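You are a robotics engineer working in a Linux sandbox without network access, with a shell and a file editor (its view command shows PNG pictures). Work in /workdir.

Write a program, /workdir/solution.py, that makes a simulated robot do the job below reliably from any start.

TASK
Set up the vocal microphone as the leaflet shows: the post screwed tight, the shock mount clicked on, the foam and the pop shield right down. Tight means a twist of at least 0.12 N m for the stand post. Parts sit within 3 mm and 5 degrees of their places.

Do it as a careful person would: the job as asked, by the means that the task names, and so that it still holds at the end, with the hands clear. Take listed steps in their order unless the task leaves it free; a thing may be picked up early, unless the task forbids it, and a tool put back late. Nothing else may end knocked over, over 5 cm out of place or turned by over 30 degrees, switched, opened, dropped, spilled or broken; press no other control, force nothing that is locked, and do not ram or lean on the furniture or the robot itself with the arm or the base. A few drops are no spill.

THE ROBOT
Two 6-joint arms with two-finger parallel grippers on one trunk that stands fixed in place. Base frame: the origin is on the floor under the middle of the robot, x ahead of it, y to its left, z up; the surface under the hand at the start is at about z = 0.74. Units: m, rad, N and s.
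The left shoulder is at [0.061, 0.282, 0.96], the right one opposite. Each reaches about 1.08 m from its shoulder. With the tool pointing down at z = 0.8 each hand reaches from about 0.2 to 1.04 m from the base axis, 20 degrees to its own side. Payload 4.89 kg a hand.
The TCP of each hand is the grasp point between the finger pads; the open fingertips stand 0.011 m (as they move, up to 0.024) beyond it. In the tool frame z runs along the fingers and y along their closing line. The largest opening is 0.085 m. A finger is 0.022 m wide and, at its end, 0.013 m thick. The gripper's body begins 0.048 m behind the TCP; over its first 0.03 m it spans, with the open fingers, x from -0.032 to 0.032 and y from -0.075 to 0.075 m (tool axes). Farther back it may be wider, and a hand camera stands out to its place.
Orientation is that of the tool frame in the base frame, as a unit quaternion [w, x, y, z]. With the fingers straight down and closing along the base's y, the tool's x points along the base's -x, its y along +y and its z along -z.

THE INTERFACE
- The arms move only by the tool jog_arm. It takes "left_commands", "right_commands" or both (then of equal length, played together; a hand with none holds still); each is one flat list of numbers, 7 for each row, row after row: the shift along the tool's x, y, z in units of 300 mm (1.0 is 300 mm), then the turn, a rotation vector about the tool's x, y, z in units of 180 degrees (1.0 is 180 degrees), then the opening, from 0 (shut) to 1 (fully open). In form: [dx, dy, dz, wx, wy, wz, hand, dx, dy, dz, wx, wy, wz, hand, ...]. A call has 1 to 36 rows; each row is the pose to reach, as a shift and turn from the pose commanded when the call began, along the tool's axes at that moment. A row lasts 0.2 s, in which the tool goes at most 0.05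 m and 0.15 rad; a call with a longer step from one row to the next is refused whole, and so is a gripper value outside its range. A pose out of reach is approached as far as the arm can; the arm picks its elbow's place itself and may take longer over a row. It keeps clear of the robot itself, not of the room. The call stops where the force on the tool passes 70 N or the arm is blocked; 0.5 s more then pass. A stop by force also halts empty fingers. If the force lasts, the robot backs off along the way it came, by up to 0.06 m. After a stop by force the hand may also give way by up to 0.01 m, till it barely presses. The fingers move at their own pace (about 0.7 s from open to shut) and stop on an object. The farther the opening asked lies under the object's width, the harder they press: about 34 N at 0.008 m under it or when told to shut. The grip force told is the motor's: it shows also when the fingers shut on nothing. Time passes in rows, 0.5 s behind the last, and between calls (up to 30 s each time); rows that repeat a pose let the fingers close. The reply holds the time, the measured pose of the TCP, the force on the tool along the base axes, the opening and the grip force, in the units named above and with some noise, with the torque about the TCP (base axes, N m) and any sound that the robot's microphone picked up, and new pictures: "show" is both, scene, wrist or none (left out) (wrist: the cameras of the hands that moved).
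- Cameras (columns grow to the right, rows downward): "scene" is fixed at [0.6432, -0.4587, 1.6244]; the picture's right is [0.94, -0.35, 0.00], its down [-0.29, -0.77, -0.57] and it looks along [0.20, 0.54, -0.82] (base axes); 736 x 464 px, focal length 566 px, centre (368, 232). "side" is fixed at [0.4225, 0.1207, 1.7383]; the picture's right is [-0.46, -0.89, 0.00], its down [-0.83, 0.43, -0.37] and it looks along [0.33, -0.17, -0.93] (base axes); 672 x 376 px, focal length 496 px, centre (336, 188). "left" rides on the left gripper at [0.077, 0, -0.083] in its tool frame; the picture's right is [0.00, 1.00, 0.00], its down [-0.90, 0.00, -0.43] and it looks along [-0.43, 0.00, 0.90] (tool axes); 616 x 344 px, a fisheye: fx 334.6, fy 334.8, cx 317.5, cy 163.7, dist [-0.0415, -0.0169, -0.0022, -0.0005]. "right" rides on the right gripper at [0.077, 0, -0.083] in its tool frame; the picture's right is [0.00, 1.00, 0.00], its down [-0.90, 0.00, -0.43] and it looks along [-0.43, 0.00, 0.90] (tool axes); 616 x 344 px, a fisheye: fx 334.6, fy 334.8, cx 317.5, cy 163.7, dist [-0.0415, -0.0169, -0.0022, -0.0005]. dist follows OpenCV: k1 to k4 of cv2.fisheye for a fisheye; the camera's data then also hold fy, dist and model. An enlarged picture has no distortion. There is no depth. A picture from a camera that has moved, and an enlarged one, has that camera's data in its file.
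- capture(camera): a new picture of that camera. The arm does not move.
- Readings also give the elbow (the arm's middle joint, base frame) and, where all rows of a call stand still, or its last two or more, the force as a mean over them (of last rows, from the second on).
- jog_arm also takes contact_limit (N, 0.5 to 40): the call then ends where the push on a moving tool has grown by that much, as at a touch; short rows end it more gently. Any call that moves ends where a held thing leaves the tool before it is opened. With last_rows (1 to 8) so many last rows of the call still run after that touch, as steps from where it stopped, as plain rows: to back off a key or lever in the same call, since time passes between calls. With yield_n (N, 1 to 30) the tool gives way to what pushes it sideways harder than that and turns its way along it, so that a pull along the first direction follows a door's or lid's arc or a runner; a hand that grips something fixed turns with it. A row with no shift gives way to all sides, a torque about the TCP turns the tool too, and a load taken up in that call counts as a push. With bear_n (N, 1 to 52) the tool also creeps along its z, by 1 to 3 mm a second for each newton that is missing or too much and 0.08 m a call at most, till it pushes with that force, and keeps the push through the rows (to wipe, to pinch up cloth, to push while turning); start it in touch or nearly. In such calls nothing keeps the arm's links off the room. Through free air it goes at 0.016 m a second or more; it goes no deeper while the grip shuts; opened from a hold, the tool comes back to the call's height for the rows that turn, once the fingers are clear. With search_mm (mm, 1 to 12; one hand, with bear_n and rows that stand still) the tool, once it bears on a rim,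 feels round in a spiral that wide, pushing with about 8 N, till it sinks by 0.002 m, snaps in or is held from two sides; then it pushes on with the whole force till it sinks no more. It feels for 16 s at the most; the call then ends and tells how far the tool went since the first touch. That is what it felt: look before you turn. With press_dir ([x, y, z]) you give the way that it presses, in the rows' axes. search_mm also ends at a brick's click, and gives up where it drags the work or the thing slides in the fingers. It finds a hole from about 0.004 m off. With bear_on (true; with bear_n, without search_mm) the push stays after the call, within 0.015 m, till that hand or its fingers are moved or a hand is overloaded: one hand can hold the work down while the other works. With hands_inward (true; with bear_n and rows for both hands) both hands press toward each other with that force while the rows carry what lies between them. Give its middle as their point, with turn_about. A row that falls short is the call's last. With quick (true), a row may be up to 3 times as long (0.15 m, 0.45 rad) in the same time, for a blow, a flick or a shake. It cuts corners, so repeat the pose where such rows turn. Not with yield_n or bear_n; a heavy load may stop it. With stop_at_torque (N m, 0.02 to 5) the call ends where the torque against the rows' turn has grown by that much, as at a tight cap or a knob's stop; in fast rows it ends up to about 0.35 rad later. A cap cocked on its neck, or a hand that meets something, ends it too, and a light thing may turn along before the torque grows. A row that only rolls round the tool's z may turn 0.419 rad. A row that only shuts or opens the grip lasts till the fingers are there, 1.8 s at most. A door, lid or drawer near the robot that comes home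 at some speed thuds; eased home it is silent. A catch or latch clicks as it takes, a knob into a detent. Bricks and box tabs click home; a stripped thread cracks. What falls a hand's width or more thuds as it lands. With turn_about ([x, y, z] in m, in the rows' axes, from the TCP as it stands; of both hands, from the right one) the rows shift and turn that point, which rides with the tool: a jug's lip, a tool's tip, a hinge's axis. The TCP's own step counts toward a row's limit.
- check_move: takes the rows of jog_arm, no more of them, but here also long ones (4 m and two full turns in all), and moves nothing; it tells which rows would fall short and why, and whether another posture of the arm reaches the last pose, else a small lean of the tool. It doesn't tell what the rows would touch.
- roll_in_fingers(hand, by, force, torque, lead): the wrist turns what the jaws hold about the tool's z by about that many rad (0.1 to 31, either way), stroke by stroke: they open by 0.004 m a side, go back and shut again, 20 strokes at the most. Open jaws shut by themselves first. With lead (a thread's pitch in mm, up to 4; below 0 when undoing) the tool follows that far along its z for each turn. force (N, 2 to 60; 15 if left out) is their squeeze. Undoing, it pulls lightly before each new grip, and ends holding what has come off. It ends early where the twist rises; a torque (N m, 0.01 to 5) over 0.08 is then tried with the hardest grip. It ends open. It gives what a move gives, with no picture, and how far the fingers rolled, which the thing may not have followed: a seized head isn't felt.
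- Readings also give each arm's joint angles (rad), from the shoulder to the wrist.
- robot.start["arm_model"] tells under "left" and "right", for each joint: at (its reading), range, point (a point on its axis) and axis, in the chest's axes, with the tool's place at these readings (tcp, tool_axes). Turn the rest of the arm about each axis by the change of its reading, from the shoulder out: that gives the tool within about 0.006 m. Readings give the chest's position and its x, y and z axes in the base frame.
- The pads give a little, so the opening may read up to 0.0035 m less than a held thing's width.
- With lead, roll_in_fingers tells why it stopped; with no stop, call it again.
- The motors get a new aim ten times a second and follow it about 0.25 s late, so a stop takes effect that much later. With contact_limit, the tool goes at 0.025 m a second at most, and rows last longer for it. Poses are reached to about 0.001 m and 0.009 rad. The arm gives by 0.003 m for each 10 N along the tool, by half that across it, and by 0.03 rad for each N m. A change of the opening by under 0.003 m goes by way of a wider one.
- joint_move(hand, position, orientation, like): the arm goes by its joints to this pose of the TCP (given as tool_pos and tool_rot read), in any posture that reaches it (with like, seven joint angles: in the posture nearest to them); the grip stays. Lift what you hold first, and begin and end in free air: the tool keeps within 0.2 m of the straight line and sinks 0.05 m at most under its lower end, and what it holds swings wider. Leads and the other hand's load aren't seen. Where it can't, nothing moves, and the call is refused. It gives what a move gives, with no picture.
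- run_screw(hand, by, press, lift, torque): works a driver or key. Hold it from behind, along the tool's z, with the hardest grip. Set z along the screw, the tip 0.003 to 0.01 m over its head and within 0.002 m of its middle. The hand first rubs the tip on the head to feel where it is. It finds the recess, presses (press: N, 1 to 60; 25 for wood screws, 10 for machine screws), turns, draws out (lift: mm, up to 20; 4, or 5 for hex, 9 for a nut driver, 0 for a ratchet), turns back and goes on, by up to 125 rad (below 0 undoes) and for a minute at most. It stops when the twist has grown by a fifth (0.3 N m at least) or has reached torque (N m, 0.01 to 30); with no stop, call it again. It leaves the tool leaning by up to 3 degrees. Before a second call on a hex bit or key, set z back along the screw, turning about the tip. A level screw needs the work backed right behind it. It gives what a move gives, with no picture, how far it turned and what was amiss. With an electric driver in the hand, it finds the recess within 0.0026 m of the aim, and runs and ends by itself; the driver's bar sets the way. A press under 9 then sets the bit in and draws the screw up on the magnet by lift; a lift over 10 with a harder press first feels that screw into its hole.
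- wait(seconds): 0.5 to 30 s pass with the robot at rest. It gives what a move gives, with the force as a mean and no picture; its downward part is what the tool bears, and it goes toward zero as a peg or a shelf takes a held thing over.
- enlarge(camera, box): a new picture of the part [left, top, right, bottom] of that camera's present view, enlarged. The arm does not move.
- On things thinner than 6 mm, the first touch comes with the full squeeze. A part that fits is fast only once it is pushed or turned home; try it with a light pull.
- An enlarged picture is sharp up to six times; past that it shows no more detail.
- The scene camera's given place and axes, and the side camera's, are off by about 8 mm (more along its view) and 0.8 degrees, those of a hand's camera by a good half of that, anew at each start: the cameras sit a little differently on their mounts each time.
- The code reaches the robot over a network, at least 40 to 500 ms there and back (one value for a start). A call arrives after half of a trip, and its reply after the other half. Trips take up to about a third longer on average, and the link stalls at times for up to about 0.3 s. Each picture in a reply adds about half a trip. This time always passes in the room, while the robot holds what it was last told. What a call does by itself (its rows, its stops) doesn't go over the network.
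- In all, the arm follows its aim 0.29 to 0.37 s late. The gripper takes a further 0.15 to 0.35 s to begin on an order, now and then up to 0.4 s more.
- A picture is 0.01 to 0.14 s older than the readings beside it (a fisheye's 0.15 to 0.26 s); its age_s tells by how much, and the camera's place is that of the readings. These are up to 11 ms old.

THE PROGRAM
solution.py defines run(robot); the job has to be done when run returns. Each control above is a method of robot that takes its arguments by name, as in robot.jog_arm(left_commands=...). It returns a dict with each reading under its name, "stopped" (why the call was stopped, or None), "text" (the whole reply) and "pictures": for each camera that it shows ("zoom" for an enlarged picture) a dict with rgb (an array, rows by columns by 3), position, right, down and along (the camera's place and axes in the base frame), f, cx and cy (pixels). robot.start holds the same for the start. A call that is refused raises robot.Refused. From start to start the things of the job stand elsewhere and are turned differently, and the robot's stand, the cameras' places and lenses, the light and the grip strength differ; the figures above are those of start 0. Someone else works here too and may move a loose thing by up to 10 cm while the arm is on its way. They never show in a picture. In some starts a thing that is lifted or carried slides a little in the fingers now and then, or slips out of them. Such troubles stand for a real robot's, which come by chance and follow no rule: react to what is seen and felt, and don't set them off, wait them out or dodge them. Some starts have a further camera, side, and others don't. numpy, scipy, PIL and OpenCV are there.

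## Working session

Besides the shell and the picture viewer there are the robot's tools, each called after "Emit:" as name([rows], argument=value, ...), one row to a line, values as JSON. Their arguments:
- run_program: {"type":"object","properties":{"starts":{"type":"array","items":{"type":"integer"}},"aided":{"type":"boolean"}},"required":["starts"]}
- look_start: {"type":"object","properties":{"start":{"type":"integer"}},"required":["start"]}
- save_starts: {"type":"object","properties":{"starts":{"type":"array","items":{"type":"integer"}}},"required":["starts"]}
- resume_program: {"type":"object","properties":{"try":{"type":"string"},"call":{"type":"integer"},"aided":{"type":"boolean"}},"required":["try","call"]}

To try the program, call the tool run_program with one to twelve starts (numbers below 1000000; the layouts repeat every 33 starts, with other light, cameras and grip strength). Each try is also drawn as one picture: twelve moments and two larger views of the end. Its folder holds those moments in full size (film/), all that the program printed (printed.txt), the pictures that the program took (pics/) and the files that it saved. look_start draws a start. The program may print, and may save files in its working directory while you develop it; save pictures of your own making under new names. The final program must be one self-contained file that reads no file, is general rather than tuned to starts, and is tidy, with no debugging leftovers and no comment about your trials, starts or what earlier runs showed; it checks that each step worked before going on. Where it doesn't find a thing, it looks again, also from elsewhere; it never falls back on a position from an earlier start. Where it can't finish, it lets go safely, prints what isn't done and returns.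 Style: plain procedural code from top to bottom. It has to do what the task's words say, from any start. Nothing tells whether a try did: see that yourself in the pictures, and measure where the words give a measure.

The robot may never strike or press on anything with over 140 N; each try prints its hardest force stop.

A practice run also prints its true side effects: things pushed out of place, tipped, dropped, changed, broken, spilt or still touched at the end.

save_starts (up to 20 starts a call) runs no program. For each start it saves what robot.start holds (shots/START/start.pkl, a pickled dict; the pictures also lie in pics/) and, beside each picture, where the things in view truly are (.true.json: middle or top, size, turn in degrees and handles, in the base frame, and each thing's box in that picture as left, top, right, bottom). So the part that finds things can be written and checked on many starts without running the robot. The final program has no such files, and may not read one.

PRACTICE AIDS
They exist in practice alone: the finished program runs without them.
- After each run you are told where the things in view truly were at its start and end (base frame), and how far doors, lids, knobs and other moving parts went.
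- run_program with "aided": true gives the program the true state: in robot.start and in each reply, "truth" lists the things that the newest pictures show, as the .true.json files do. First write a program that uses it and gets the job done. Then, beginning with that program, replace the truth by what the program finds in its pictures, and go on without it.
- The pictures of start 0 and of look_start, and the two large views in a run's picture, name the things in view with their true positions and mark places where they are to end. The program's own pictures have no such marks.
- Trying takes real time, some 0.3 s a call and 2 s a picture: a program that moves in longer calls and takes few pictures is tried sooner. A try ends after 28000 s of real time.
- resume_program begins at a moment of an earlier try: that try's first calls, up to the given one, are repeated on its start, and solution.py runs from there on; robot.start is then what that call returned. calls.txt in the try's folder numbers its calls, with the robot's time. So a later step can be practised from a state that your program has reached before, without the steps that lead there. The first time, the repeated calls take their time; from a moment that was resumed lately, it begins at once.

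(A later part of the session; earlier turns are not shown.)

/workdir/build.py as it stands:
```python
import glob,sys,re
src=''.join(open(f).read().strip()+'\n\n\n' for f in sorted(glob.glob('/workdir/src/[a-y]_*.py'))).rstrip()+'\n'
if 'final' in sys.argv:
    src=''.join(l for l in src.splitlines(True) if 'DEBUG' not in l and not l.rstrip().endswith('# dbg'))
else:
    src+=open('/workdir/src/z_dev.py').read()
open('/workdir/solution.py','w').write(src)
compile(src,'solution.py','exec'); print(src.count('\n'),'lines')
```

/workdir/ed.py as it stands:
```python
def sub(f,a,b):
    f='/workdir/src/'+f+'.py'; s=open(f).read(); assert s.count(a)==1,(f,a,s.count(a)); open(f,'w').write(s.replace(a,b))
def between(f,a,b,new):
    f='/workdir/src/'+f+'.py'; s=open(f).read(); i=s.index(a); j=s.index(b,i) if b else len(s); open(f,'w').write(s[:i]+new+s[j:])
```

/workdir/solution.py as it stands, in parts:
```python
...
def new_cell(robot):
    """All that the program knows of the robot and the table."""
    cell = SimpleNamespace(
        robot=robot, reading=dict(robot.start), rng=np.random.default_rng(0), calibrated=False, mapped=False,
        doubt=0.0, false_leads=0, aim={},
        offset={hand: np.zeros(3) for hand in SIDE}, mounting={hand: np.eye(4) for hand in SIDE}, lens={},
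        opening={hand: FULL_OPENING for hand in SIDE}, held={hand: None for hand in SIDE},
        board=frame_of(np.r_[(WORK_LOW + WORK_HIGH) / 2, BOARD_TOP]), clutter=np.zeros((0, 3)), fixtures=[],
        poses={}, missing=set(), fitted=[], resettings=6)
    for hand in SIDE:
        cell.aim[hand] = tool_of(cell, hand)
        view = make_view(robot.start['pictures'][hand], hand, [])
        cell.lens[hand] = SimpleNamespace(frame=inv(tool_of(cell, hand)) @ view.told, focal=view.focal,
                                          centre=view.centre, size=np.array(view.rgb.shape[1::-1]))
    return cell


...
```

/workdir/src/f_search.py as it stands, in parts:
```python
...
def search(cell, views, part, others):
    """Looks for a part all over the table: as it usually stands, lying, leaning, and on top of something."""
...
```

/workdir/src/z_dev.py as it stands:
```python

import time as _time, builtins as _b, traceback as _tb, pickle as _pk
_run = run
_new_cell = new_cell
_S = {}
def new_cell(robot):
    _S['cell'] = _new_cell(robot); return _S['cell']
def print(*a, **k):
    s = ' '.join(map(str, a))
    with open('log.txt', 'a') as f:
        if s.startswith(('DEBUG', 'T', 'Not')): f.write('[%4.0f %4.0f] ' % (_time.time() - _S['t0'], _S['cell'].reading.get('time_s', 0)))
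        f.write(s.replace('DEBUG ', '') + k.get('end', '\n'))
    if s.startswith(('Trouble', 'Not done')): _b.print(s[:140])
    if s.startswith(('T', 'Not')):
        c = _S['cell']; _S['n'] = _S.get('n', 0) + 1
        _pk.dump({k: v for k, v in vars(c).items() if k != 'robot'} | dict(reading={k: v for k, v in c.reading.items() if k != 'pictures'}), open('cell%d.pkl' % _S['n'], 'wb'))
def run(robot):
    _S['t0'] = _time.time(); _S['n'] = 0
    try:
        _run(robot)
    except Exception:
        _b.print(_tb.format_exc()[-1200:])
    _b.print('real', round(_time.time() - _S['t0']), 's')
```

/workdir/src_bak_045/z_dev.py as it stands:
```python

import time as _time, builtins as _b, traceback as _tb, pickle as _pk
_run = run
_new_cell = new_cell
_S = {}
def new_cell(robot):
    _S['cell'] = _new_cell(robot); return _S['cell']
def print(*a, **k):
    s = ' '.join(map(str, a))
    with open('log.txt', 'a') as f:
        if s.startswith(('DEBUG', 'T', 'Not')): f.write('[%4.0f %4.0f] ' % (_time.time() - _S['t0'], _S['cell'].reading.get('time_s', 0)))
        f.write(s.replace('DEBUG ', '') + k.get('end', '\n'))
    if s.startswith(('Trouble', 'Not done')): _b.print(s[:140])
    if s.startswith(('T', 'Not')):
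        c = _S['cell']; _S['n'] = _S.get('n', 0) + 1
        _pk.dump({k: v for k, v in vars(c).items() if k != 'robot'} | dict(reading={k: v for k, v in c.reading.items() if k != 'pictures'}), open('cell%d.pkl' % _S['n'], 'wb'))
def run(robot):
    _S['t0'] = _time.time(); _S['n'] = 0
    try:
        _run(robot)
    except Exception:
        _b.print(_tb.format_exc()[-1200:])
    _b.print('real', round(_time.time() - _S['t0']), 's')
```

```bash
cd /workdir && cat rep.py && python rep.py 047; sed -n '/shock mount is on/,$p' runs/047_start1001/log.txt | cut -c1-220
```

```text
import sys,re,glob
for d in sorted(glob.glob(f'/workdir/runs/{sys.argv[1]}_*')):
    L=open(d+'/log.txt').read().splitlines(); print('==',d.split('/')[-1])
    g=[re.sub(r'.*grasp (.*) (left|right) cost (\S+) pitch (\S+).*',lambda m:f'{m[1].split()[-1][:4]}:{m[2][0]}{m[4]}/{m[3]}',l) for l in L if ' grasp ' in l]
    print(' grasps',' '.join(g))
    print(' pushed',' '.join(re.sub(r'.*pushed (again )?\[(.*?)\].*',lambda m:('+' if m[1] else '')+m[2].split()[-1],l) for l in L if 'pushed' in l),
          '| twist',' '.join(l.split()[-1] for l in L if 'stroke' in l and l.split()[-1]!='0'), '| turn',' '.join(re.search(r'stroke (\S+)',l)[1] for l in L if 'stroke' in l and l.split()[-1]!='0'))
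    print(' inspect',' '.join(re.sub(r'.*inspect (.*) \[(.*?)\] (\S+) (\S+)',lambda m:f'{m[1].split()[-1][:4]}:{m[2].split()[-1]}/{m[3]}/{m[4]}',l) for l in L if 'inspect' in l))
    for l in L:
        if 'Trouble' in l or 'Not done' in l: print(' ',l[-150:])
        m=re.search(r'held \[(.*?)\] (\S+)',l)
        if m and (max(abs(float(x)) for x in m[1].split())>3.5 or float(m[2])<0.6): print('  ',l[:11],l[l.index('held'):])
== 047_start1001
 grasps post:r0/4.4 moun:r15/1.97 micr:r60/3.83 foam:l15/0.9 foam:l15/0.72 shie:l15/4.23 shie:l60/7.92 shie:r0/5.7
 pushed 6.2 0. -0. -0.1 3.3 +2.6 0.1 0.3 | twist 0.182 | turn 23.9
 inspect post:6./0.2/0.89 post:-0./0.1/0.83 moun:0.4/0.0/0.83 micr:-0.2/0.2/0.82 foam:0./0.3/0.95 shie:-0./3.1/0.83 shie:0.4/3.0/0.87 shie:-0.1/0.8/0.88
  [ 650  484] Trouble: the foam is no longer where it was
   [ 864  676] held [ 1.5  4.  -0.5] 0.87 284 off [-1.5  4.4 52.7] 0.6
== 047_start1009
 grasps post:r0/2.59 moun:r0/0.59 micr:r0/0.26 foam:l15/1.01 shie:l0/3.73
 pushed 6.8 -0.3 -0.1 0.3 2.8 +2.9 | twist 0.195 | turn 25.0
 inspect post:5.8/0.1/0.86 post:0.4/0.1/0.82 moun:0.1/0.2/0.81 micr:-0.3/0.1/0.86 foam:0.2/0.2/0.94 shie:0.3/0.7/0.84
== 047_start1010
 grasps post:l0/4.11 moun:r0/1.12 micr:r30/0.78 foam:l15/1.79 shie:l0/3.58
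 pushed 7. 0.7 0.3 -0. 2.6 +2.7 | twist 0.177 | turn 22.2
 inspect post:5.4/0.1/0.84 post:-0.1/0.1/0.83 moun:0.3/0.3/0.81 micr:0./0.2/0.86 foam:-0./0.2/0.94 shie:-0.4/0.6/0.78
== 047_start1012
 grasps post:l0/1.91 moun:r0/1.04 micr:r60/4.5 foam:r0/0.46 foam:r15/0.68 shie:l0/3.72 shie:l0/6.09 shie:l0/6.15
 pushed 6.3 0.3 0.1 0. 1.1 +0.7 0.8 0.6 | twist 0.18 | turn 22.1
 inspect post:5.4/0.2/0.82 post:0./0.1/0.81 moun:0.1/0.3/0.85 micr:-0.1/0.1/0.84 foam:0.1/0.3/0.94 shie:0.2/1.9/0.83 shie:0.1/1.8/0.81 shie:0.1/0.6/0.83
  [ 600  431] Trouble: the foam is no longer where it was
== 047_start1013
 grasps post:l0/2.5 moun:r0/0.51 micr:r30/0.76 foam:l15/1.42 shie:l0/3.3 shie:l60/9.0 shie:l0/4.99 shie:l0/5.65
 pushed 6.1 -0.4 0.2 -0.2 2.9 +2.9 0.3 0.4 0.5 | twist 0.197 | turn 22.3
 inspect post:5.1/0.2/0.84 post:0.1/0.1/0.84 moun:0.1/0.1/0.85 micr:0./0.2/0.87 foam:0.1/0.1/0.95 shie:-0.2/2.9/0.88 shie:-0./3.0/0.78 shie:-0.2/1.5/0.87 shie:-0.1/0.6/0.87
== 047_start1020
 grasps post:l0/2.37 moun:l0/0.42 micr:r15/0.74 foam:r15/0.77 shie:l0/3.83
 pushed 6.3 -0.1 -0.2 -0.1 2.1 +1.9 | twist 0.165 | turn 22.5
 inspect post:5.1/0.1/0.85 post:0.2/0.2/0.83 moun:-0./0.3/0.88 micr:-0.2/0.2/0.86 foam:0.1/0.3/0.95 shie:-0.4/0.2/0.82
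[ 518  377] The shock mount is on.
[ 544  402] examined microphone [ 0.9218 -0.2012  0.7514] 43 0.85 503
[ 557  402] grasp microphone right cost 3.83 pitch 60 [-11.   0.  73.] 58
[ 570  420] close microphone [ 0.2 -0.3 -0.6] 0.86 165
   reach [ 1.4 -0.3  0.6] [-3.  1.  1.]
   reach2 [ 0.8  0.5 -1.1]
[ 598  441]  stack [-0.5 -0.7 -0. ] 0.85 286 held [-1.6 -0.5  0.7] 0.78 187 off [-0.4  1.4 62.5] 0.6
   reach [ 0.1  0.2 -0.5] [ 1.  0. -3.]
[ 609  447]  stack [ 0.1  0.3 -0. ] 0.79 295 held [-0.2 -0.3  0.3] 0.77 212 off [-0.  -0.4 32.8] 1.0
   reach [ 0.3 -0.5  0.4] [-0.  3.  1.]
[ 618  456] pushed [ 0.4 -0.8 -0. ] [-0.1, 0.0, 0.6] 0 stopped in row 21 (r
[ 630  465]  stack [ 0.2 -0.1  0. ] 0.76 412 inspect microphone [ 0.4 -0.1 -0.2] 0.2 0.82
[ 631  465] The microphone is on.
[ 637  465] grasp foam left cost 0.9 pitch 15 [-1.  0. 40.] 76
[ 650  484] close foam [ 0.4  1.6 -0. ] 0.12 100
[ 650  484] Trouble: the foam is no longer where it was
[ 722  558] found base (array([ 0.8158, -0.0139,  0.752 ]), 0) 0.75 2713
[ 731  558] found pop shield (array([0.7892, 0.1024, 0.7519]), 2) 0.85 2314
[ 740  558] found foam (array([0.8657, 0.2325, 0.74  ]), 0) 0.98 778
[ 743  558] grasp foam left cost 0.72 pitch 15 [-1.  0. 40.] 76
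[ 759  584] close foam [ 0. -0. -0.] 0.99 100
   reach [-2.5  1.1  1. ] [4. 0. 1.]
   reach2 [ 0.8 -0.8  0.3]
[ 784  605]  stack [-0.1 -0.2 -0. ] 0.89 425 held [-0.5  1.  -0.1] 0.94 129 off [-0.8  0.5 88.5] 0.1
   reach [ 0.3  0.4 -1.4] [-1.  1. -1.]
   reach2 [0.3 0.4 0.5]
[ 796  612]  stack [-0.1  0.  -0. ] 0.9 401 held [ 0.3 -0.1 -0.2] 0.95 128 off [ 0.6  0.5 60.4] 0.2
   reach [-0.4  0.7  1.4] [-1.  1. -0.]
   reach2 [-0.1 -0.4 -0.7]
[ 812  625] pushed [ 0.6 -0.3 -0.1] [0.1, 0.5, 0.5] 0 stopped in row 34 (l
[ 822  634]  stack [ 0.  -0.1  0. ] 0.88 346 inspect foam [ 0.4 -0.6  0. ] 0.3 0.95
[ 823  634] The foam is on.
[ 825  634] grasp pop shield left cost 4.23 pitch 15 [ -0.  -9. 218.] 20
[ 834  646] close pop shield [ 0.8 -0.3  0. ] 0.9 215
   reach [-1.1 -2.8 -0.8] [-3. -2.  4.]
   reach2 [ 1.1 -0.1  0.3]
[ 864  676]  stack [-0.1  0.3  0. ] 0.87 657 socket -0.0 0.91 129 held [ 1.5  4.  -0.5] 0.87 284 off [-1.5  4.4 52.7] 0.6
   reach [-1.  -0.8 -1.4] [1. 2. 1.]
   reach2 [-0.4  0.6 -0.3]
[ 881  686]  stack [0. 0. 0.] 0.87 630 socket 0.0 0.95 115 held [-0.3 -0.   0.3] 0.86 318 off [-1.   0.9 22.9] 0.2
   reach [-0.3  0.1 -0.2] [1. 1. 1.]
[ 897  696] pushed [ 1.4 -0.6  3.3] [-0.3, -0.1, -0.1] 0 stopped in row 12 (l
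[ 900  698] pushed again [ 1.8 -0.7  2.6] [-0.8, -0.5, -0.4]
[ 913  708]  stack [0.3 0.1 0. ] 0.86 677 socket 0.0 0.93 94 inspect pop shield [-0.8  0.  -0. ] 3.1 0.83
[ 917  708] grasp pop shield left cost 7.92 pitch 60 [-18.   0.  57.] 36
[ 933  726] close pop shield [-0.1  0.1  0.1] 0.85 116
   reach [ 0.3 -1.2 -0.7] [ 2. -0. -3.]
   reach2 [0.6 0.3 0.2]
[ 955  745]  stack [0.2 0.  0. ] 0.85 525 socket -0.0 0.91 136 held [ 0.2 -0.2 -0.5] 0.82 171 off [ 0.8 -0.3 52.7] 0.4
   reach [ 0.5 -0.   0.4] [ 4. -5. -1.]
[ 970  752]  stack [ 0.  -0.1  0. ] 0.87 513 socket 0.0 0.88 130 held [-0.1  0.2  0.2] 0.81 188 off [ 0.7  0.2 23.6] 0.1
   reach [0.6 0.1 0.6] [ 3. -4. -1.]
[ 982  762] pushed [ 0.2 -0.2  0.1] [0.8, 0.2, 0.7] 0 stopped in row 16 (l
[ 995  772]  stack [0.1 0.3 0. ] 0.86 777 socket 0.2 0.85 96 inspect pop shield [0.1 0.1 0.4] 3.0 0.87
[ 998  772] grasp pop shield right cost 5.7 pitch 0 [ -0.  -0. 219.] 20
[1011  789] close pop shield [-1.  -0.7 -0.1] 0.93 98
   reach [ 0.9 -1.8  0.7] [ 4.  1. -3.]
   reach2 [-0.2  0.1 -0.2]
[1031  809]  stack [-0.4 -0.4  0. ] 0.91 621 socket -0.1 0.92 114 held [-0.9 -1.1 -0.7] 0.79 185 off [-1.4 -0.7 52.4] 0.3
   reach [-0.  -2.3  0.5] [-2.  6.  3.]
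   reach2 [ 0.2 -0.3  0.3]
[1046  818]  stack [0.4 0.1 0. ] 0.89 606 socket 0.0 0.85 101 held [0.4 0.3 0.8] 0.8 212 off [ 0.4  1.1 24.2] 0.5
   reach [-0.1 -0.1  0.3] [ 1. -4.  2.]
[1057  828] pushed [-1.3 -0.   0.3] [1.5, 0.6, 0.0] 0 stopped in row 16 (r
[1069  837]  stack [-0.4  0.   0. ] 0.83 610 socket 0.1 0.88 70 inspect pop shield [-0.1 -0.2 -0.1] 0.8 0.88
[1070  837] The pop shield is on.
```

```bash
cd /workdir && python - <<'E'
import glob,re,collections
tot=collections.Counter()
for f in sorted(glob.glob('runs/0[34][0-9]_*/log.txt')):
    run=f.split('/')[1]
    if int(run[:3])<38: continue
    out=[];g=None;push=None
    for l in open(f):
        m=re.search(r'grasp pop shield (\w+) cost (\S+) pitch (\d+) \[(.*?)\]',l)
        if m: g=f'{m[1][0]}{m[3]}@{m[4].split()[-1]}'
        m=re.search(r'pushed (again )?\[(.*?)\]',l)
        if m: push=m[2].split()
        m=re.search(r'inspect pop shield \[(.*?)\] (\S+)',l)
        if m: out.append(f'{g} x{push[0]} z{push[2]} ->{m[1].split()[0]} {m[2]}°')
    print(run[:3],int(run.split("start")[1])%33,' | '.join(out)); tot[len(out)]+=1
print(tot)
E
```

```text
038 20 None x1.4 z0.4 ->-0.5 2.7° | None x0.5 z1.1 ->0.3 3.1° | None x-0.7 z0.8 ->-0.7 0.8°
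038 27 
038 28 None x0.8 z2.8 ->-0. 1.4° | None x0. z1.2 ->0.1 0.3°
038 29 None x0.9 z3.5 ->0.7 0.5°
038 30 None x-1.2 z0. ->-0.1 0.8°
038 32 None x1.2 z2.6 ->-0.1 1.5° | None x-0.2 z0.7 ->0.4 3.1° | None x-0.4 z0.1 ->-0. 0.9°
039 4 l0@219. x1. z3.1 ->-0. 0.8°
039 27 l0@219. x-1.1 z0. ->-0.2 1.0°
039 9 l0@219. x-2.3 z0.5 ->-0.3 1.4° | l15@218. x-0.4 z-1.6 ->-0.8 0.7°
039 10 l15@218. x-0.5 z0.5 ->-0.4 0.1°
039 11 l15@218. x0.7 z3.8 ->-0.6 2.4° | l60@57. x0.6 z0.1 ->-0.3 1.6° | l60@57. x0.2 z0.1 ->0.3 3.1° | r0@219. x-0.2 z0.9 ->-0.1 0.1°
039 12 l0@219. x1.3 z2.3 ->0.1 0.7°
040 1 l0@219. x-1.6 z0.3 ->-0.3 0.7°
040 3 
040 5 l90@46. x-0.2 z0.4 ->0.1 2.1° | l0@219. x-1.3 z0.3 ->-1. 0.3°
040 7 l90@130. x-1.8 z0. ->-0.2 0.2°
040 10 l15@218. x1.7 z0.9 ->0. 2.1° | r45@209. x1.3 z0.6 ->0.3 0.0°
040 12 l0@219. x1.6 z2.8 ->-0.1 1.2°
041 3 
042 13 l0@219. x1.1 z2. ->0.1 1.0°
042 14 l45@209. x-0.6 z-0.1 ->0.3 0.9°
042 15 l0@219. x0.8 z0.3 ->-0.6 0.9°
042 16 l0@219. x0.6 z2.8 ->1.1 0.2°
042 17 l0@219. x0.7 z1.6 ->1.1 0.5°
042 18 l0@219. x1.6 z2.7 ->0.1 0.7°
043 21 l0@219. x-0.8 z0.4 ->-0.3 1.2°
043 22 l0@219. x-0.9 z0.5 ->-0.3 1.1°
043 0 l0@219. x1.7 z0.9 ->0. 3.0° | l0@219. x-1.3 z0.6 ->-0.7 0.7°
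043 2 l0@219. x0.2 z1.8 ->-0.7 0.8°
043 6 l15@218. x0.2 z-0.1 ->-0.5 0.9°
043 8 l0@219. x-1.8 z0. ->-1.1 0.6°
044 24 l15@218. x1.3 z0.5 ->-0. 0.8°
044 25 l0@219. x-1.2 z0.8 ->-1.5 0.6°
044 26 l0@219. x-0.8 z0.2 ->-0.3 0.9°
044 31 l0@219. x0.5 z0.7 ->-0.1 0.7°
044 1 l0@219. x-0.6 z0.5 ->-1. 0.6°
044 3 l0@219. x-0.7 z0.6 ->0.3 3.0° | l0@219. x-1.4 z-0. ->0.2 3.0° | l0@219. x-0.6 z0.3 ->-0.9 0.8°
047 11 l15@218. x1.8 z2.6 ->-0.8 3.1° | l60@57. x0.2 z0.1 ->0.1 3.0° | r0@219. x-1.3 z0.3 ->-0.1 0.8°
047 19 l0@219. x-0.6 z2.9 ->0.1 0.7°
047 20 l0@219. x1.3 z2.7 ->0.4 0.6°
047 22 l0@219. x-0.8 z0.7 ->-0.1 1.9° | l0@219. x-2.5 z0.8 ->-0.2 1.8° | l0@219. x-1.7 z0.6 ->-0.7 0.6°
047 23 l0@219. x0.8 z2.9 ->-0.4 2.9° | l60@57. x-0.2 z0.3 ->-0.1 3.0° | l0@219. x-1.2 z0.4 ->-0.1 1.5° | l0@219. x-2.3 z0.5 ->-1.4 0.6°
047 30 l0@219. x-1.1 z1.9 ->-0.5 0.2°
Counter({1: 28, 3: 5, 2: 5, 0: 3, 4: 2})
```

```bash
cd /workdir && python - <<'E'
from ed import *
sub('m_run','resettings=6','resettings=8')
E
python build.py final && cp solution.py final_048.py && rm -rf src_bak_048 && cp -r src src_bak_048 && wc -l solution.py && awk 'length>120' solution.py | wc -l; grep -n -i -E "debug|dbg|open\(|pickle|truth" solution.py; grep -n "print(" solution.py; python -m pyflakes solution.py 2>&1 | head; diff final_045.py solution.py
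```

```text
1776 lines
1776 solution.py
0
1750:            print(f'The {part.name} is on.')
1753:            print(f'Trouble: {trouble}')
1769:        print('Not done:', ', '.join(part.name for part in STEPS[len(cell.fitted):]))
1776:        print(f'Trouble while clearing the hands: {trouble}')
python3.13: No module named pyflakes
812a813,829
> def hidden_sheet(cell, points, top):
>     """Points that continue a sheet behind a part whose top leans on it, and which hides it there."""
>     near = points[(norm(points - top, axis=1) < 0.17) & (points[:, 0] > cell.board[0, 3] + BOARD_HALF[0])]
>     if len(near) >= 12:
>         a, b, c = near[cell.rng.integers(len(near), size=(3, 400))]
>         normals = unit(np.cross(b - a, c - a))
>         on_plane = np.abs(((near[:, None] - a) * normals).sum(2)) < 3 * MM
>         behind_top = (np.abs(((top - a) * normals).sum(1)) < 0.02) & (np.abs(normals[:, 0]) > 0.7)
>         flat = near[on_plane[:, np.argmax(on_plane.sum(0) * behind_top)]]
>         if len(flat) >= 12 and behind_top.any():
>             axes = np.linalg.svd(flat - flat.mean(0))[2]
>             patch = lattice(*[np.linspace(-0.12, 0.12, 31)] * 2).reshape(-1, 2) + axes[:2] @ (top - flat.mean(0))
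>             patch = flat.mean(0) + patch @ axes[:2]
>             return patch[(patch[:, 2] > TABLE_TOP) & (np.abs(patch[:, 1] - top[1]) < 0.06)]
>     return np.zeros((0, 3))
> 
> 
825c842,844
<     return np.concatenate([points[low], tops, thinned(columns, 0.02), rim])
---
>     sheets = [hidden_sheet(cell, bodies, to_world(cell.poses[part.name], 2 * part.shape[0].middle)) for part in PARTS
>               if part.name in cell.poses and 20 * DEGREE < tilt_of(cell.poses[part.name]) < 70 * DEGREE]
>     return np.concatenate([points[low], tops, thinned(columns, 0.02), rim, *sheets])
872,875c891
<     joints = joints_for(hand, tool)
<     if joint_margin(joints) < 0:
<         return np.array([-1.0, -1.0])
<     balls, pieces = arm_balls(arm_chain(hand, joints)[1]), placed(shape, tool)
---
>     balls, pieces = arm_balls(arm_chain(hand, joints_for(hand, tool))[1]), placed(shape, tool)
958a975,976
>     if joint_margin(ends[1]) < 0:
>         return None
1652c1670
<         poses={}, missing=set(), fitted=[], resettings=6)
---
>         poses={}, missing=set(), fitted=[], resettings=8)
1665,1668c1683,1688
<         if cell.held[hand] and tool[2, 3] < 1.1:
<             slide(cell, hand, raised(tool, 0.04), step=0.01)
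<         elif not cell.held[hand] and cell.opening[hand] < FULL_OPENING and apart(tool, parking_pose(hand)) > 0.02:
<             let_go(cell, hand)
---
>         if cell.held[hand]:
>             if tool[2, 3] < 1.1:
>                 slide(cell, hand, raised(tool, 0.04), step=0.01)
>         elif cell.opening[hand] < FULL_OPENING and apart(tool, parking_pose(hand)) > 0.02:
>             if joint_margin(joints_for(hand, backed(tool, APPROACH))) > 0:
>                 let_go(cell, hand)
```

Emit:
run_program(starts=[6763,592531,159587,885087,952792,806519])

```text
start 6763: the program ran to its end; ended at 570 s after 234 calls; force stops 0; side effects: none; picture: runs/048_start6763/film.png
truly, at the start (base frame, m): round stand base middle [0.613, 0.159, 0.769], turned 14.0 degrees; vocal microphone middle [0.899, -0.203, 0.762], turned -1.0 degrees; foam windscreen middle [0.751, 0.061, 0.786], turned 32.0 degrees; pop shield middle [0.793, 0.212, 0.864], turned -87.0 degrees; stand post middle [0.669, -0.166, 0.778], turned 113.0 degrees; shock mount middle [0.735, -0.147, 0.763], turned -36.0 degrees; synthesiser tuning knob middle [0.725, -0.287, 0.803], turned to -0.0 degrees (shut -135.0, open 135.0); synthesiser speed knob middle [0.725, -0.359, 0.803], turned to -0.0 degrees (shut -135.0, open 135.0); desk synthesiser middle [0.673, -0.395, 0.769], turned -90.0 degrees; microphone work board middle [0.74, 0.062, 0.757], turned -87.0 degrees; synthesiser brightness knob middle [0.725, -0.431, 0.803], turned to -0.0 degrees (shut -135.0, open 135.0); blue patch plug middle [0.826, -0.203, 0.746], turned -90.0 degrees; blue patch plug middle [0.826, -0.237, 0.746], turned -90.0 degrees; purple patch plug middle [0.826, -0.273, 0.746], turned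 -90.0 degrees; purple patch plug middle [0.826, -0.307, 0.746], turned -90.0 degrees; yellow patch plug middle [0.826, -0.343, 0.746], turned -90.0 degrees
truly, at the end (base frame, m): round stand base middle [0.611, 0.159, 0.769], turned 13.0 degrees; vocal microphone middle [0.612, 0.158, 0.92], turned 121.0 degrees; foam windscreen middle [0.613, 0.158, 0.962], turned 45.0 degrees; pop shield middle [0.557, 0.146, 0.88], turned -166.0 degrees; stand post middle [0.611, 0.159, 0.811], turned 104.0 degrees; shock mount middle [0.611, 0.159, 0.859], turned 97.0 degrees
truly, parts that move: synthesiser tuning knob turns from -135 (shut) to 135 (open) degrees: -0 at the start, -0 to -0 on the way, -0 at the end; synthesiser speed knob turns from -135 (shut) to 135 (open) degrees: -0 at the start, -0 to -0 on the way, -0 at the end; synthesiser brightness knob turns from -135 (shut) to 135 (open) degrees: -0 at the start, -0 to -0 on the way, -0 at the end
The post is on.
The shock mount is on.
The microphone is on.
The foam is on.
The pop shield is on.

start 592531: the program ran to its end; ended at 635 s after 218 calls; force stops 0; side effects: none; picture: runs/048_start592531/film.png
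truly, at the start (base frame, m): round stand base middle [0.714, 0.26, 0.769], turned 84.0 degrees; vocal microphone middle [0.949, -0.164, 0.762], turned 178.0 degrees; foam windscreen middle [0.86, 0.02, 0.786], turned 22.0 degrees; pop shield middle [0.85, 0.251, 0.864], turned -90.0 degrees; stand post middle [0.66, -0.112, 0.778], turned -96.0 degrees; shock mount middle [0.818, -0.07, 0.778], turned 82.0 degrees; synthesiser tuning knob middle [0.775, -0.237, 0.803], turned to -0.0 degrees (shut -135.0, open 135.0); synthesiser speed knob middle [0.775, -0.309, 0.803], turned to -0.0 degrees (shut -135.0, open 135.0); desk synthesiser middle [0.723, -0.345, 0.769], turned -90.0 degrees; synthesiser brightness knob middle [0.775, -0.381, 0.803], turned to -0.0 degrees (shut -135.0, open 135.0); blue patch plug middle [0.876, -0.168, 0.746], turned -82.0 degrees; blue patch plug middle [0.875, -0.189, 0.746], turned -89.0 degrees; purple patch plug middle [0.876, -0.226, 0.746], turned -91.0 degrees; synthesiser loudness knob middle [0.775, -0.453, 0.803], turned to -0.0 degrees (shut -135.0, open 135.0); purple patch plug middle [0.876, -0.257, 0.746], turned -90.0 degrees; microphone work board middle [0.79, 0.105, 0.757], turned -90.0 degrees
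truly, at the end (base frame, m): round stand base middle [0.716, 0.26, 0.769], turned 83.0 degrees; vocal microphone middle [0.716, 0.26, 0.92], turned 18.0 degrees; foam windscreen middle [0.717, 0.261, 0.962], turned 46.0 degrees; pop shield middle [0.709, 0.204, 0.88], turned -97.0 degrees; stand post middle [0.716, 0.26, 0.811], turned -5.0 degrees; shock mount middle [0.716, 0.26, 0.859], turned 106.0 degrees
truly, parts that move: synthesiser tuning knob turns from -135 (shut) to 135 (open) degrees: -0 at the start, -0 to -0 on the way, -0 at the end; synthesiser speed knob turns from -135 (shut) to 135 (open) degrees: -0 at the start, -0 to -0 on the way, -0 at the end; synthesiser brightness knob turns from -135 (shut) to 135 (open) degrees: -0 at the start, -0 to -0 on the way, -0 at the end; synthesiser loudness knob turns from -135 (shut) to 135 (open) degrees: -0 at the start, -0 to -0 on the way, -0 at the end
The post is on.
The shock mount is on.
The microphone is on.
The foam is on.
The pop shield is on.

start 159587: the program ran to its end; ended at 594 s after 229 calls; force stops 0; side effects: none; picture: runs/048_start159587/film.png
truly, at the start (base frame, m): round stand base middle [0.607, 0.016, 0.769], turned 113.0 degrees; vocal microphone middle [0.812, -0.167, 0.814], turned 46.0 degrees; foam windscreen middle [0.886, 0.143, 0.786], turned 142.0 degrees; pop shield middle [0.794, 0.138, 0.864], turned -91.0 degrees; stand post middle [0.579, -0.121, 0.79], turned -133.0 degrees; shock mount middle [0.71, -0.21, 0.766], turned -118.0 degrees; synthesiser tuning knob middle [0.725, -0.337, 0.803], turned to -0.0 degrees (shut -135.0, open 135.0); synthesiser speed knob middle [0.725, -0.409, 0.803], turned to -0.0 degrees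 (shut -135.0, open 135.0); desk synthesiser middle [0.673, -0.445, 0.769], turned -90.0 degrees; synthesiser brightness knob middle [0.725, -0.481, 0.803], turned to -0.0 degrees (shut -135.0, open 135.0); synthesiser loudness knob middle [0.725, -0.553, 0.803], turned to -0.0 degrees (shut -135.0, open 135.0); purple patch plug middle [0.826, -0.323, 0.746], turned -90.0 degrees; blue patch plug middle [0.826, -0.287, 0.746], turned -90.0 degrees; purple patch plug middle [0.826, -0.357, 0.746], turned -90.0 degrees; blue patch plug middle [0.826, -0.253, 0.746], turned -90.0 degrees; yellow patch plug middle [0.826, -0.393, 0.746], turned -90.0 degrees
truly, at the end (base frame, m): round stand base middle [0.607, 0.014, 0.769], turned 113.0 degrees; vocal microphone middle [0.607, 0.015, 0.92], turned 54.0 degrees; foam windscreen middle [0.607, 0.015, 0.962], turned -133.0 degrees; pop shield middle [0.629, -0.038, 0.88], turned -67.0 degrees; stand post middle [0.607, 0.014, 0.811], turned -105.0 degrees; shock mount middle [0.607, 0.014, 0.859], turned 176.0 degrees
truly, parts that move: synthesiser tuning knob turns from -135 (shut) to 135 (open) degrees: -0 at the start, -0 to -0 on the way, -0 at the end; synthesiser speed knob turns from -135 (shut) to 135 (open) degrees: -0 at the start, -0 to -0 on the way, -0 at the end; synthesiser brightness knob turns from -135 (shut) to 135 (open) degrees: -0 at the start, -0 to -0 on the way, -0 at the end; synthesiser loudness knob turns from -135 (shut) to 135 (open) degrees: -0 at the start, -0 to -0 on the way, -0 at the end
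The post is on.
The shock mount is on.
The microphone is on.
The foam is on.
The pop shield is on.

start 885087: the program ran to its end; ended at 615 s after 253 calls; force stops 0; side effects: none; picture: runs/048_start885087/film.png
truly, at the start (base frame, m): round stand base middle [0.637, 0.063, 0.769], turned -121.0 degrees; vocal microphone middle [0.913, -0.066, 0.814], turned 135.0 degrees; foam windscreen middle [0.68, -0.128, 0.786], turned 120.0 degrees; pop shield middle [0.8, 0.152, 0.864], turned -90.0 degrees; stand post middle [0.61, -0.167, 0.79], turned -14.0 degrees; shock mount middle [0.735, -0.219, 0.766], turned 16.0 degrees; synthesiser tuning knob middle [0.725, -0.337, 0.803], turned to -0.0 degrees (shut -135.0, open 135.0); synthesiser speed knob middle [0.725, -0.409, 0.803], turned to -0.0 degrees (shut -135.0, open 135.0); microphone work board middle [0.74, 0.005, 0.757], turned -90.0 degrees; desk synthesiser middle [0.673, -0.445, 0.769], turned -90.0 degrees; synthesiser brightness knob middle [0.725, -0.481, 0.803], turned to -0.0 degrees (shut -135.0, open 135.0); synthesiser loudness knob middle [0.725, -0.553, 0.803], turned to -0.0 degrees (shut -135.0, open 135.0)
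truly, at the end (base frame, m): round stand base middle [0.638, 0.062, 0.769], turned -121.0 degrees; vocal microphone middle [0.639, 0.062, 0.92], turned 149.0 degrees; foam windscreen middle [0.638, 0.061, 0.962], turned 105.0 degrees; pop shield middle [0.669, 0.112, 0.88], turned -121.0 degrees; stand post middle [0.638, 0.062, 0.811], turned 37.0 degrees; shock mount middle [0.638, 0.062, 0.859], turned -45.0 degrees
truly, parts that move: synthesiser tuning knob turns from -135 (shut) to 135 (open) degrees: -0 at the start, -0 to -0 on the way, -0 at the end; synthesiser speed knob turns from -135 (shut) to 135 (open) degrees: -0 at the start, -0 to -0 on the way, -0 at the end; synthesiser brightness knob turns from -135 (shut) to 135 (open) degrees: -0 at the start, -0 to -0 on the way, -0 at the end; synthesiser loudness knob turns from -135 (shut) to 135 (open) degrees: -0 at the start, -0 to -0 on the way, -0 at the end
The post is on.
The shock mount is on.
The microphone is on.
The foam is on.
The pop shield is on.

start 952792: the program ran to its end; ended at 782 s after 310 calls; force stops 0; side effects: none; picture: runs/048_start952792/film.png
truly, at the start (base frame, m): round stand base middle [0.714, 0.26, 0.769], turned 84.0 degrees; vocal microphone middle [0.949, -0.164, 0.762], turned 178.0 degrees; foam windscreen middle [0.86, 0.02, 0.786], turned 23.0 degrees; pop shield middle [0.85, 0.252, 0.864], turned -90.0 degrees; stand post middle [0.66, -0.112, 0.778], turned -96.0 degrees; shock mount middle [0.818, -0.07, 0.778], turned 82.0 degrees; microphone work board middle [0.79, 0.105, 0.757], turned -90.0 degrees; synthesiser tuning knob middle [0.775, -0.237, 0.803], turned to -0.0 degrees (shut -135.0, open 135.0);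 synthesiser speed knob middle [0.775, -0.309, 0.803], turned to -0.0 degrees (shut -135.0, open 135.0); desk synthesiser middle [0.723, -0.345, 0.769], turned -90.0 degrees; synthesiser brightness knob middle [0.775, -0.381, 0.803], turned to -0.0 degrees (shut -135.0, open 135.0)
truly, at the end (base frame, m): round stand base middle [0.715, 0.261, 0.769], turned 83.0 degrees; vocal microphone middle [0.715, 0.26, 0.92], turned 28.0 degrees; foam windscreen middle [0.715, 0.262, 0.962], turned 44.0 degrees; pop shield middle [0.709, 0.202, 0.88], turned -97.0 degrees; stand post middle [0.715, 0.261, 0.811], turned -7.0 degrees; shock mount middle [0.715, 0.261, 0.859], turned 105.0 degrees
truly, parts that move: synthesiser tuning knob turns from -135 (shut) to 135 (open) degrees: -0 at the start, -0 to -0 on the way, -0 at the end; synthesiser speed knob turns from -135 (shut) to 135 (open) degrees: -0 at the start, -0 to -0 on the way, -0 at the end; synthesiser brightness knob turns from -135 (shut) to 135 (open) degrees: -0 at the start, -0 to -0 on the way, -0 at the end; synthesiser loudness knob turns from -135 (shut) to 135 (open) degrees: -0 at the start, -0 to -0 on the way, -0 at the end
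The post is on.
The shock mount is on.
The microphone is on.
The foam is on.
The pop shield is on.

start 806519: the program ran to its end; ended at 746 s after 266 calls; force stops 0; side effects: none; picture: runs/048_start806519/film.png
truly, at the start (base frame, m): round stand base middle [0.607, 0.016, 0.769], turned 113.0 degrees; vocal microphone middle [0.812, -0.167, 0.814], turned 46.0 degrees; foam windscreen middle [0.886, 0.143, 0.786], turned 142.0 degrees; pop shield middle [0.794, 0.138, 0.864], turned -91.0 degrees; stand post middle [0.579, -0.121, 0.79], turned -133.0 degrees; shock mount middle [0.71, -0.21, 0.766], turned -118.0 degrees; synthesiser tuning knob middle [0.725, -0.337, 0.803], turned to -0.0 degrees (shut -135.0, open 135.0); synthesiser speed knob middle [0.725, -0.409, 0.803], turned to -0.0 degrees (shut -135.0, open 135.0); desk synthesiser middle [0.673, -0.445, 0.769], turned -90.0 degrees; blue patch plug middle [0.826, -0.253, 0.746], turned -90.0 degrees; blue patch plug middle [0.826, -0.287, 0.746], turned -90.0 degrees; microphone work board middle [0.731, -0.007, 0.757], turned -91.0 degrees; synthesiser brightness knob middle [0.725, -0.481, 0.803], turned to -0.0 degrees (shut -135.0, open 135.0); purple patch plug middle [0.826, -0.323, 0.746], turned -90.0 degrees; purple patch plug middle [0.826, -0.357, 0.746], turned -90.0 degrees; yellow patch plug middle [0.826, -0.393, 0.746], turned -90.0 degrees
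truly, at the end (base frame, m): round stand base middle [0.606, 0.016, 0.769], turned 112.0 degrees; vocal microphone middle [0.606, 0.016, 0.92], turned 54.0 degrees; foam windscreen middle [0.605, 0.017, 0.962], turned -135.0 degrees; pop shield middle [0.628, -0.035, 0.88], turned -68.0 degrees; stand post middle [0.606, 0.016, 0.811], turned -106.0 degrees; shock mount middle [0.606, 0.016, 0.859], turned 171.0 degrees
truly, parts that move: synthesiser tuning knob turns from -135 (shut) to 135 (open) degrees: -0 at the start, -0 to -0 on the way, -0 at the end; synthesiser speed knob turns from -135 (shut) to 135 (open) degrees: -0 at the start, -0 to -0 on the way, -0 at the end; synthesiser brightness knob turns from -135 (shut) to 135 (open) degrees: -0 at the start, -0 to -0 on the way, -0 at the end
The post is on.
Trouble: the shock mount is no longer where it was
The shock mount is on.
The microphone is on.
The foam is on.
The pop shield is on.
```

```bash
cd /workdir && cat > ends.py <<'E'
import sys,glob
from PIL import Image, ImageDraw
ds=sorted(glob.glob(f'/workdir/runs/{sys.argv[1]}_*')); W=Image.new('RGB',(1500,313*((len(ds)+2)//3)))
for k,d in enumerate(ds):
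    im=Image.open(sorted(glob.glob(d+'/film/*.png'))[-1]).convert('RGB').resize((500,313),Image.LANCZOS)
    ImageDraw.Draw(im).text((4,4),d.split('/')[-1],fill=(255,255,0)); W.paste(im,(500*(k%3),313*(k//3)))
W.save('/workdir/v/a.png')
E
python ends.py 048
```

```text
(no output)
```

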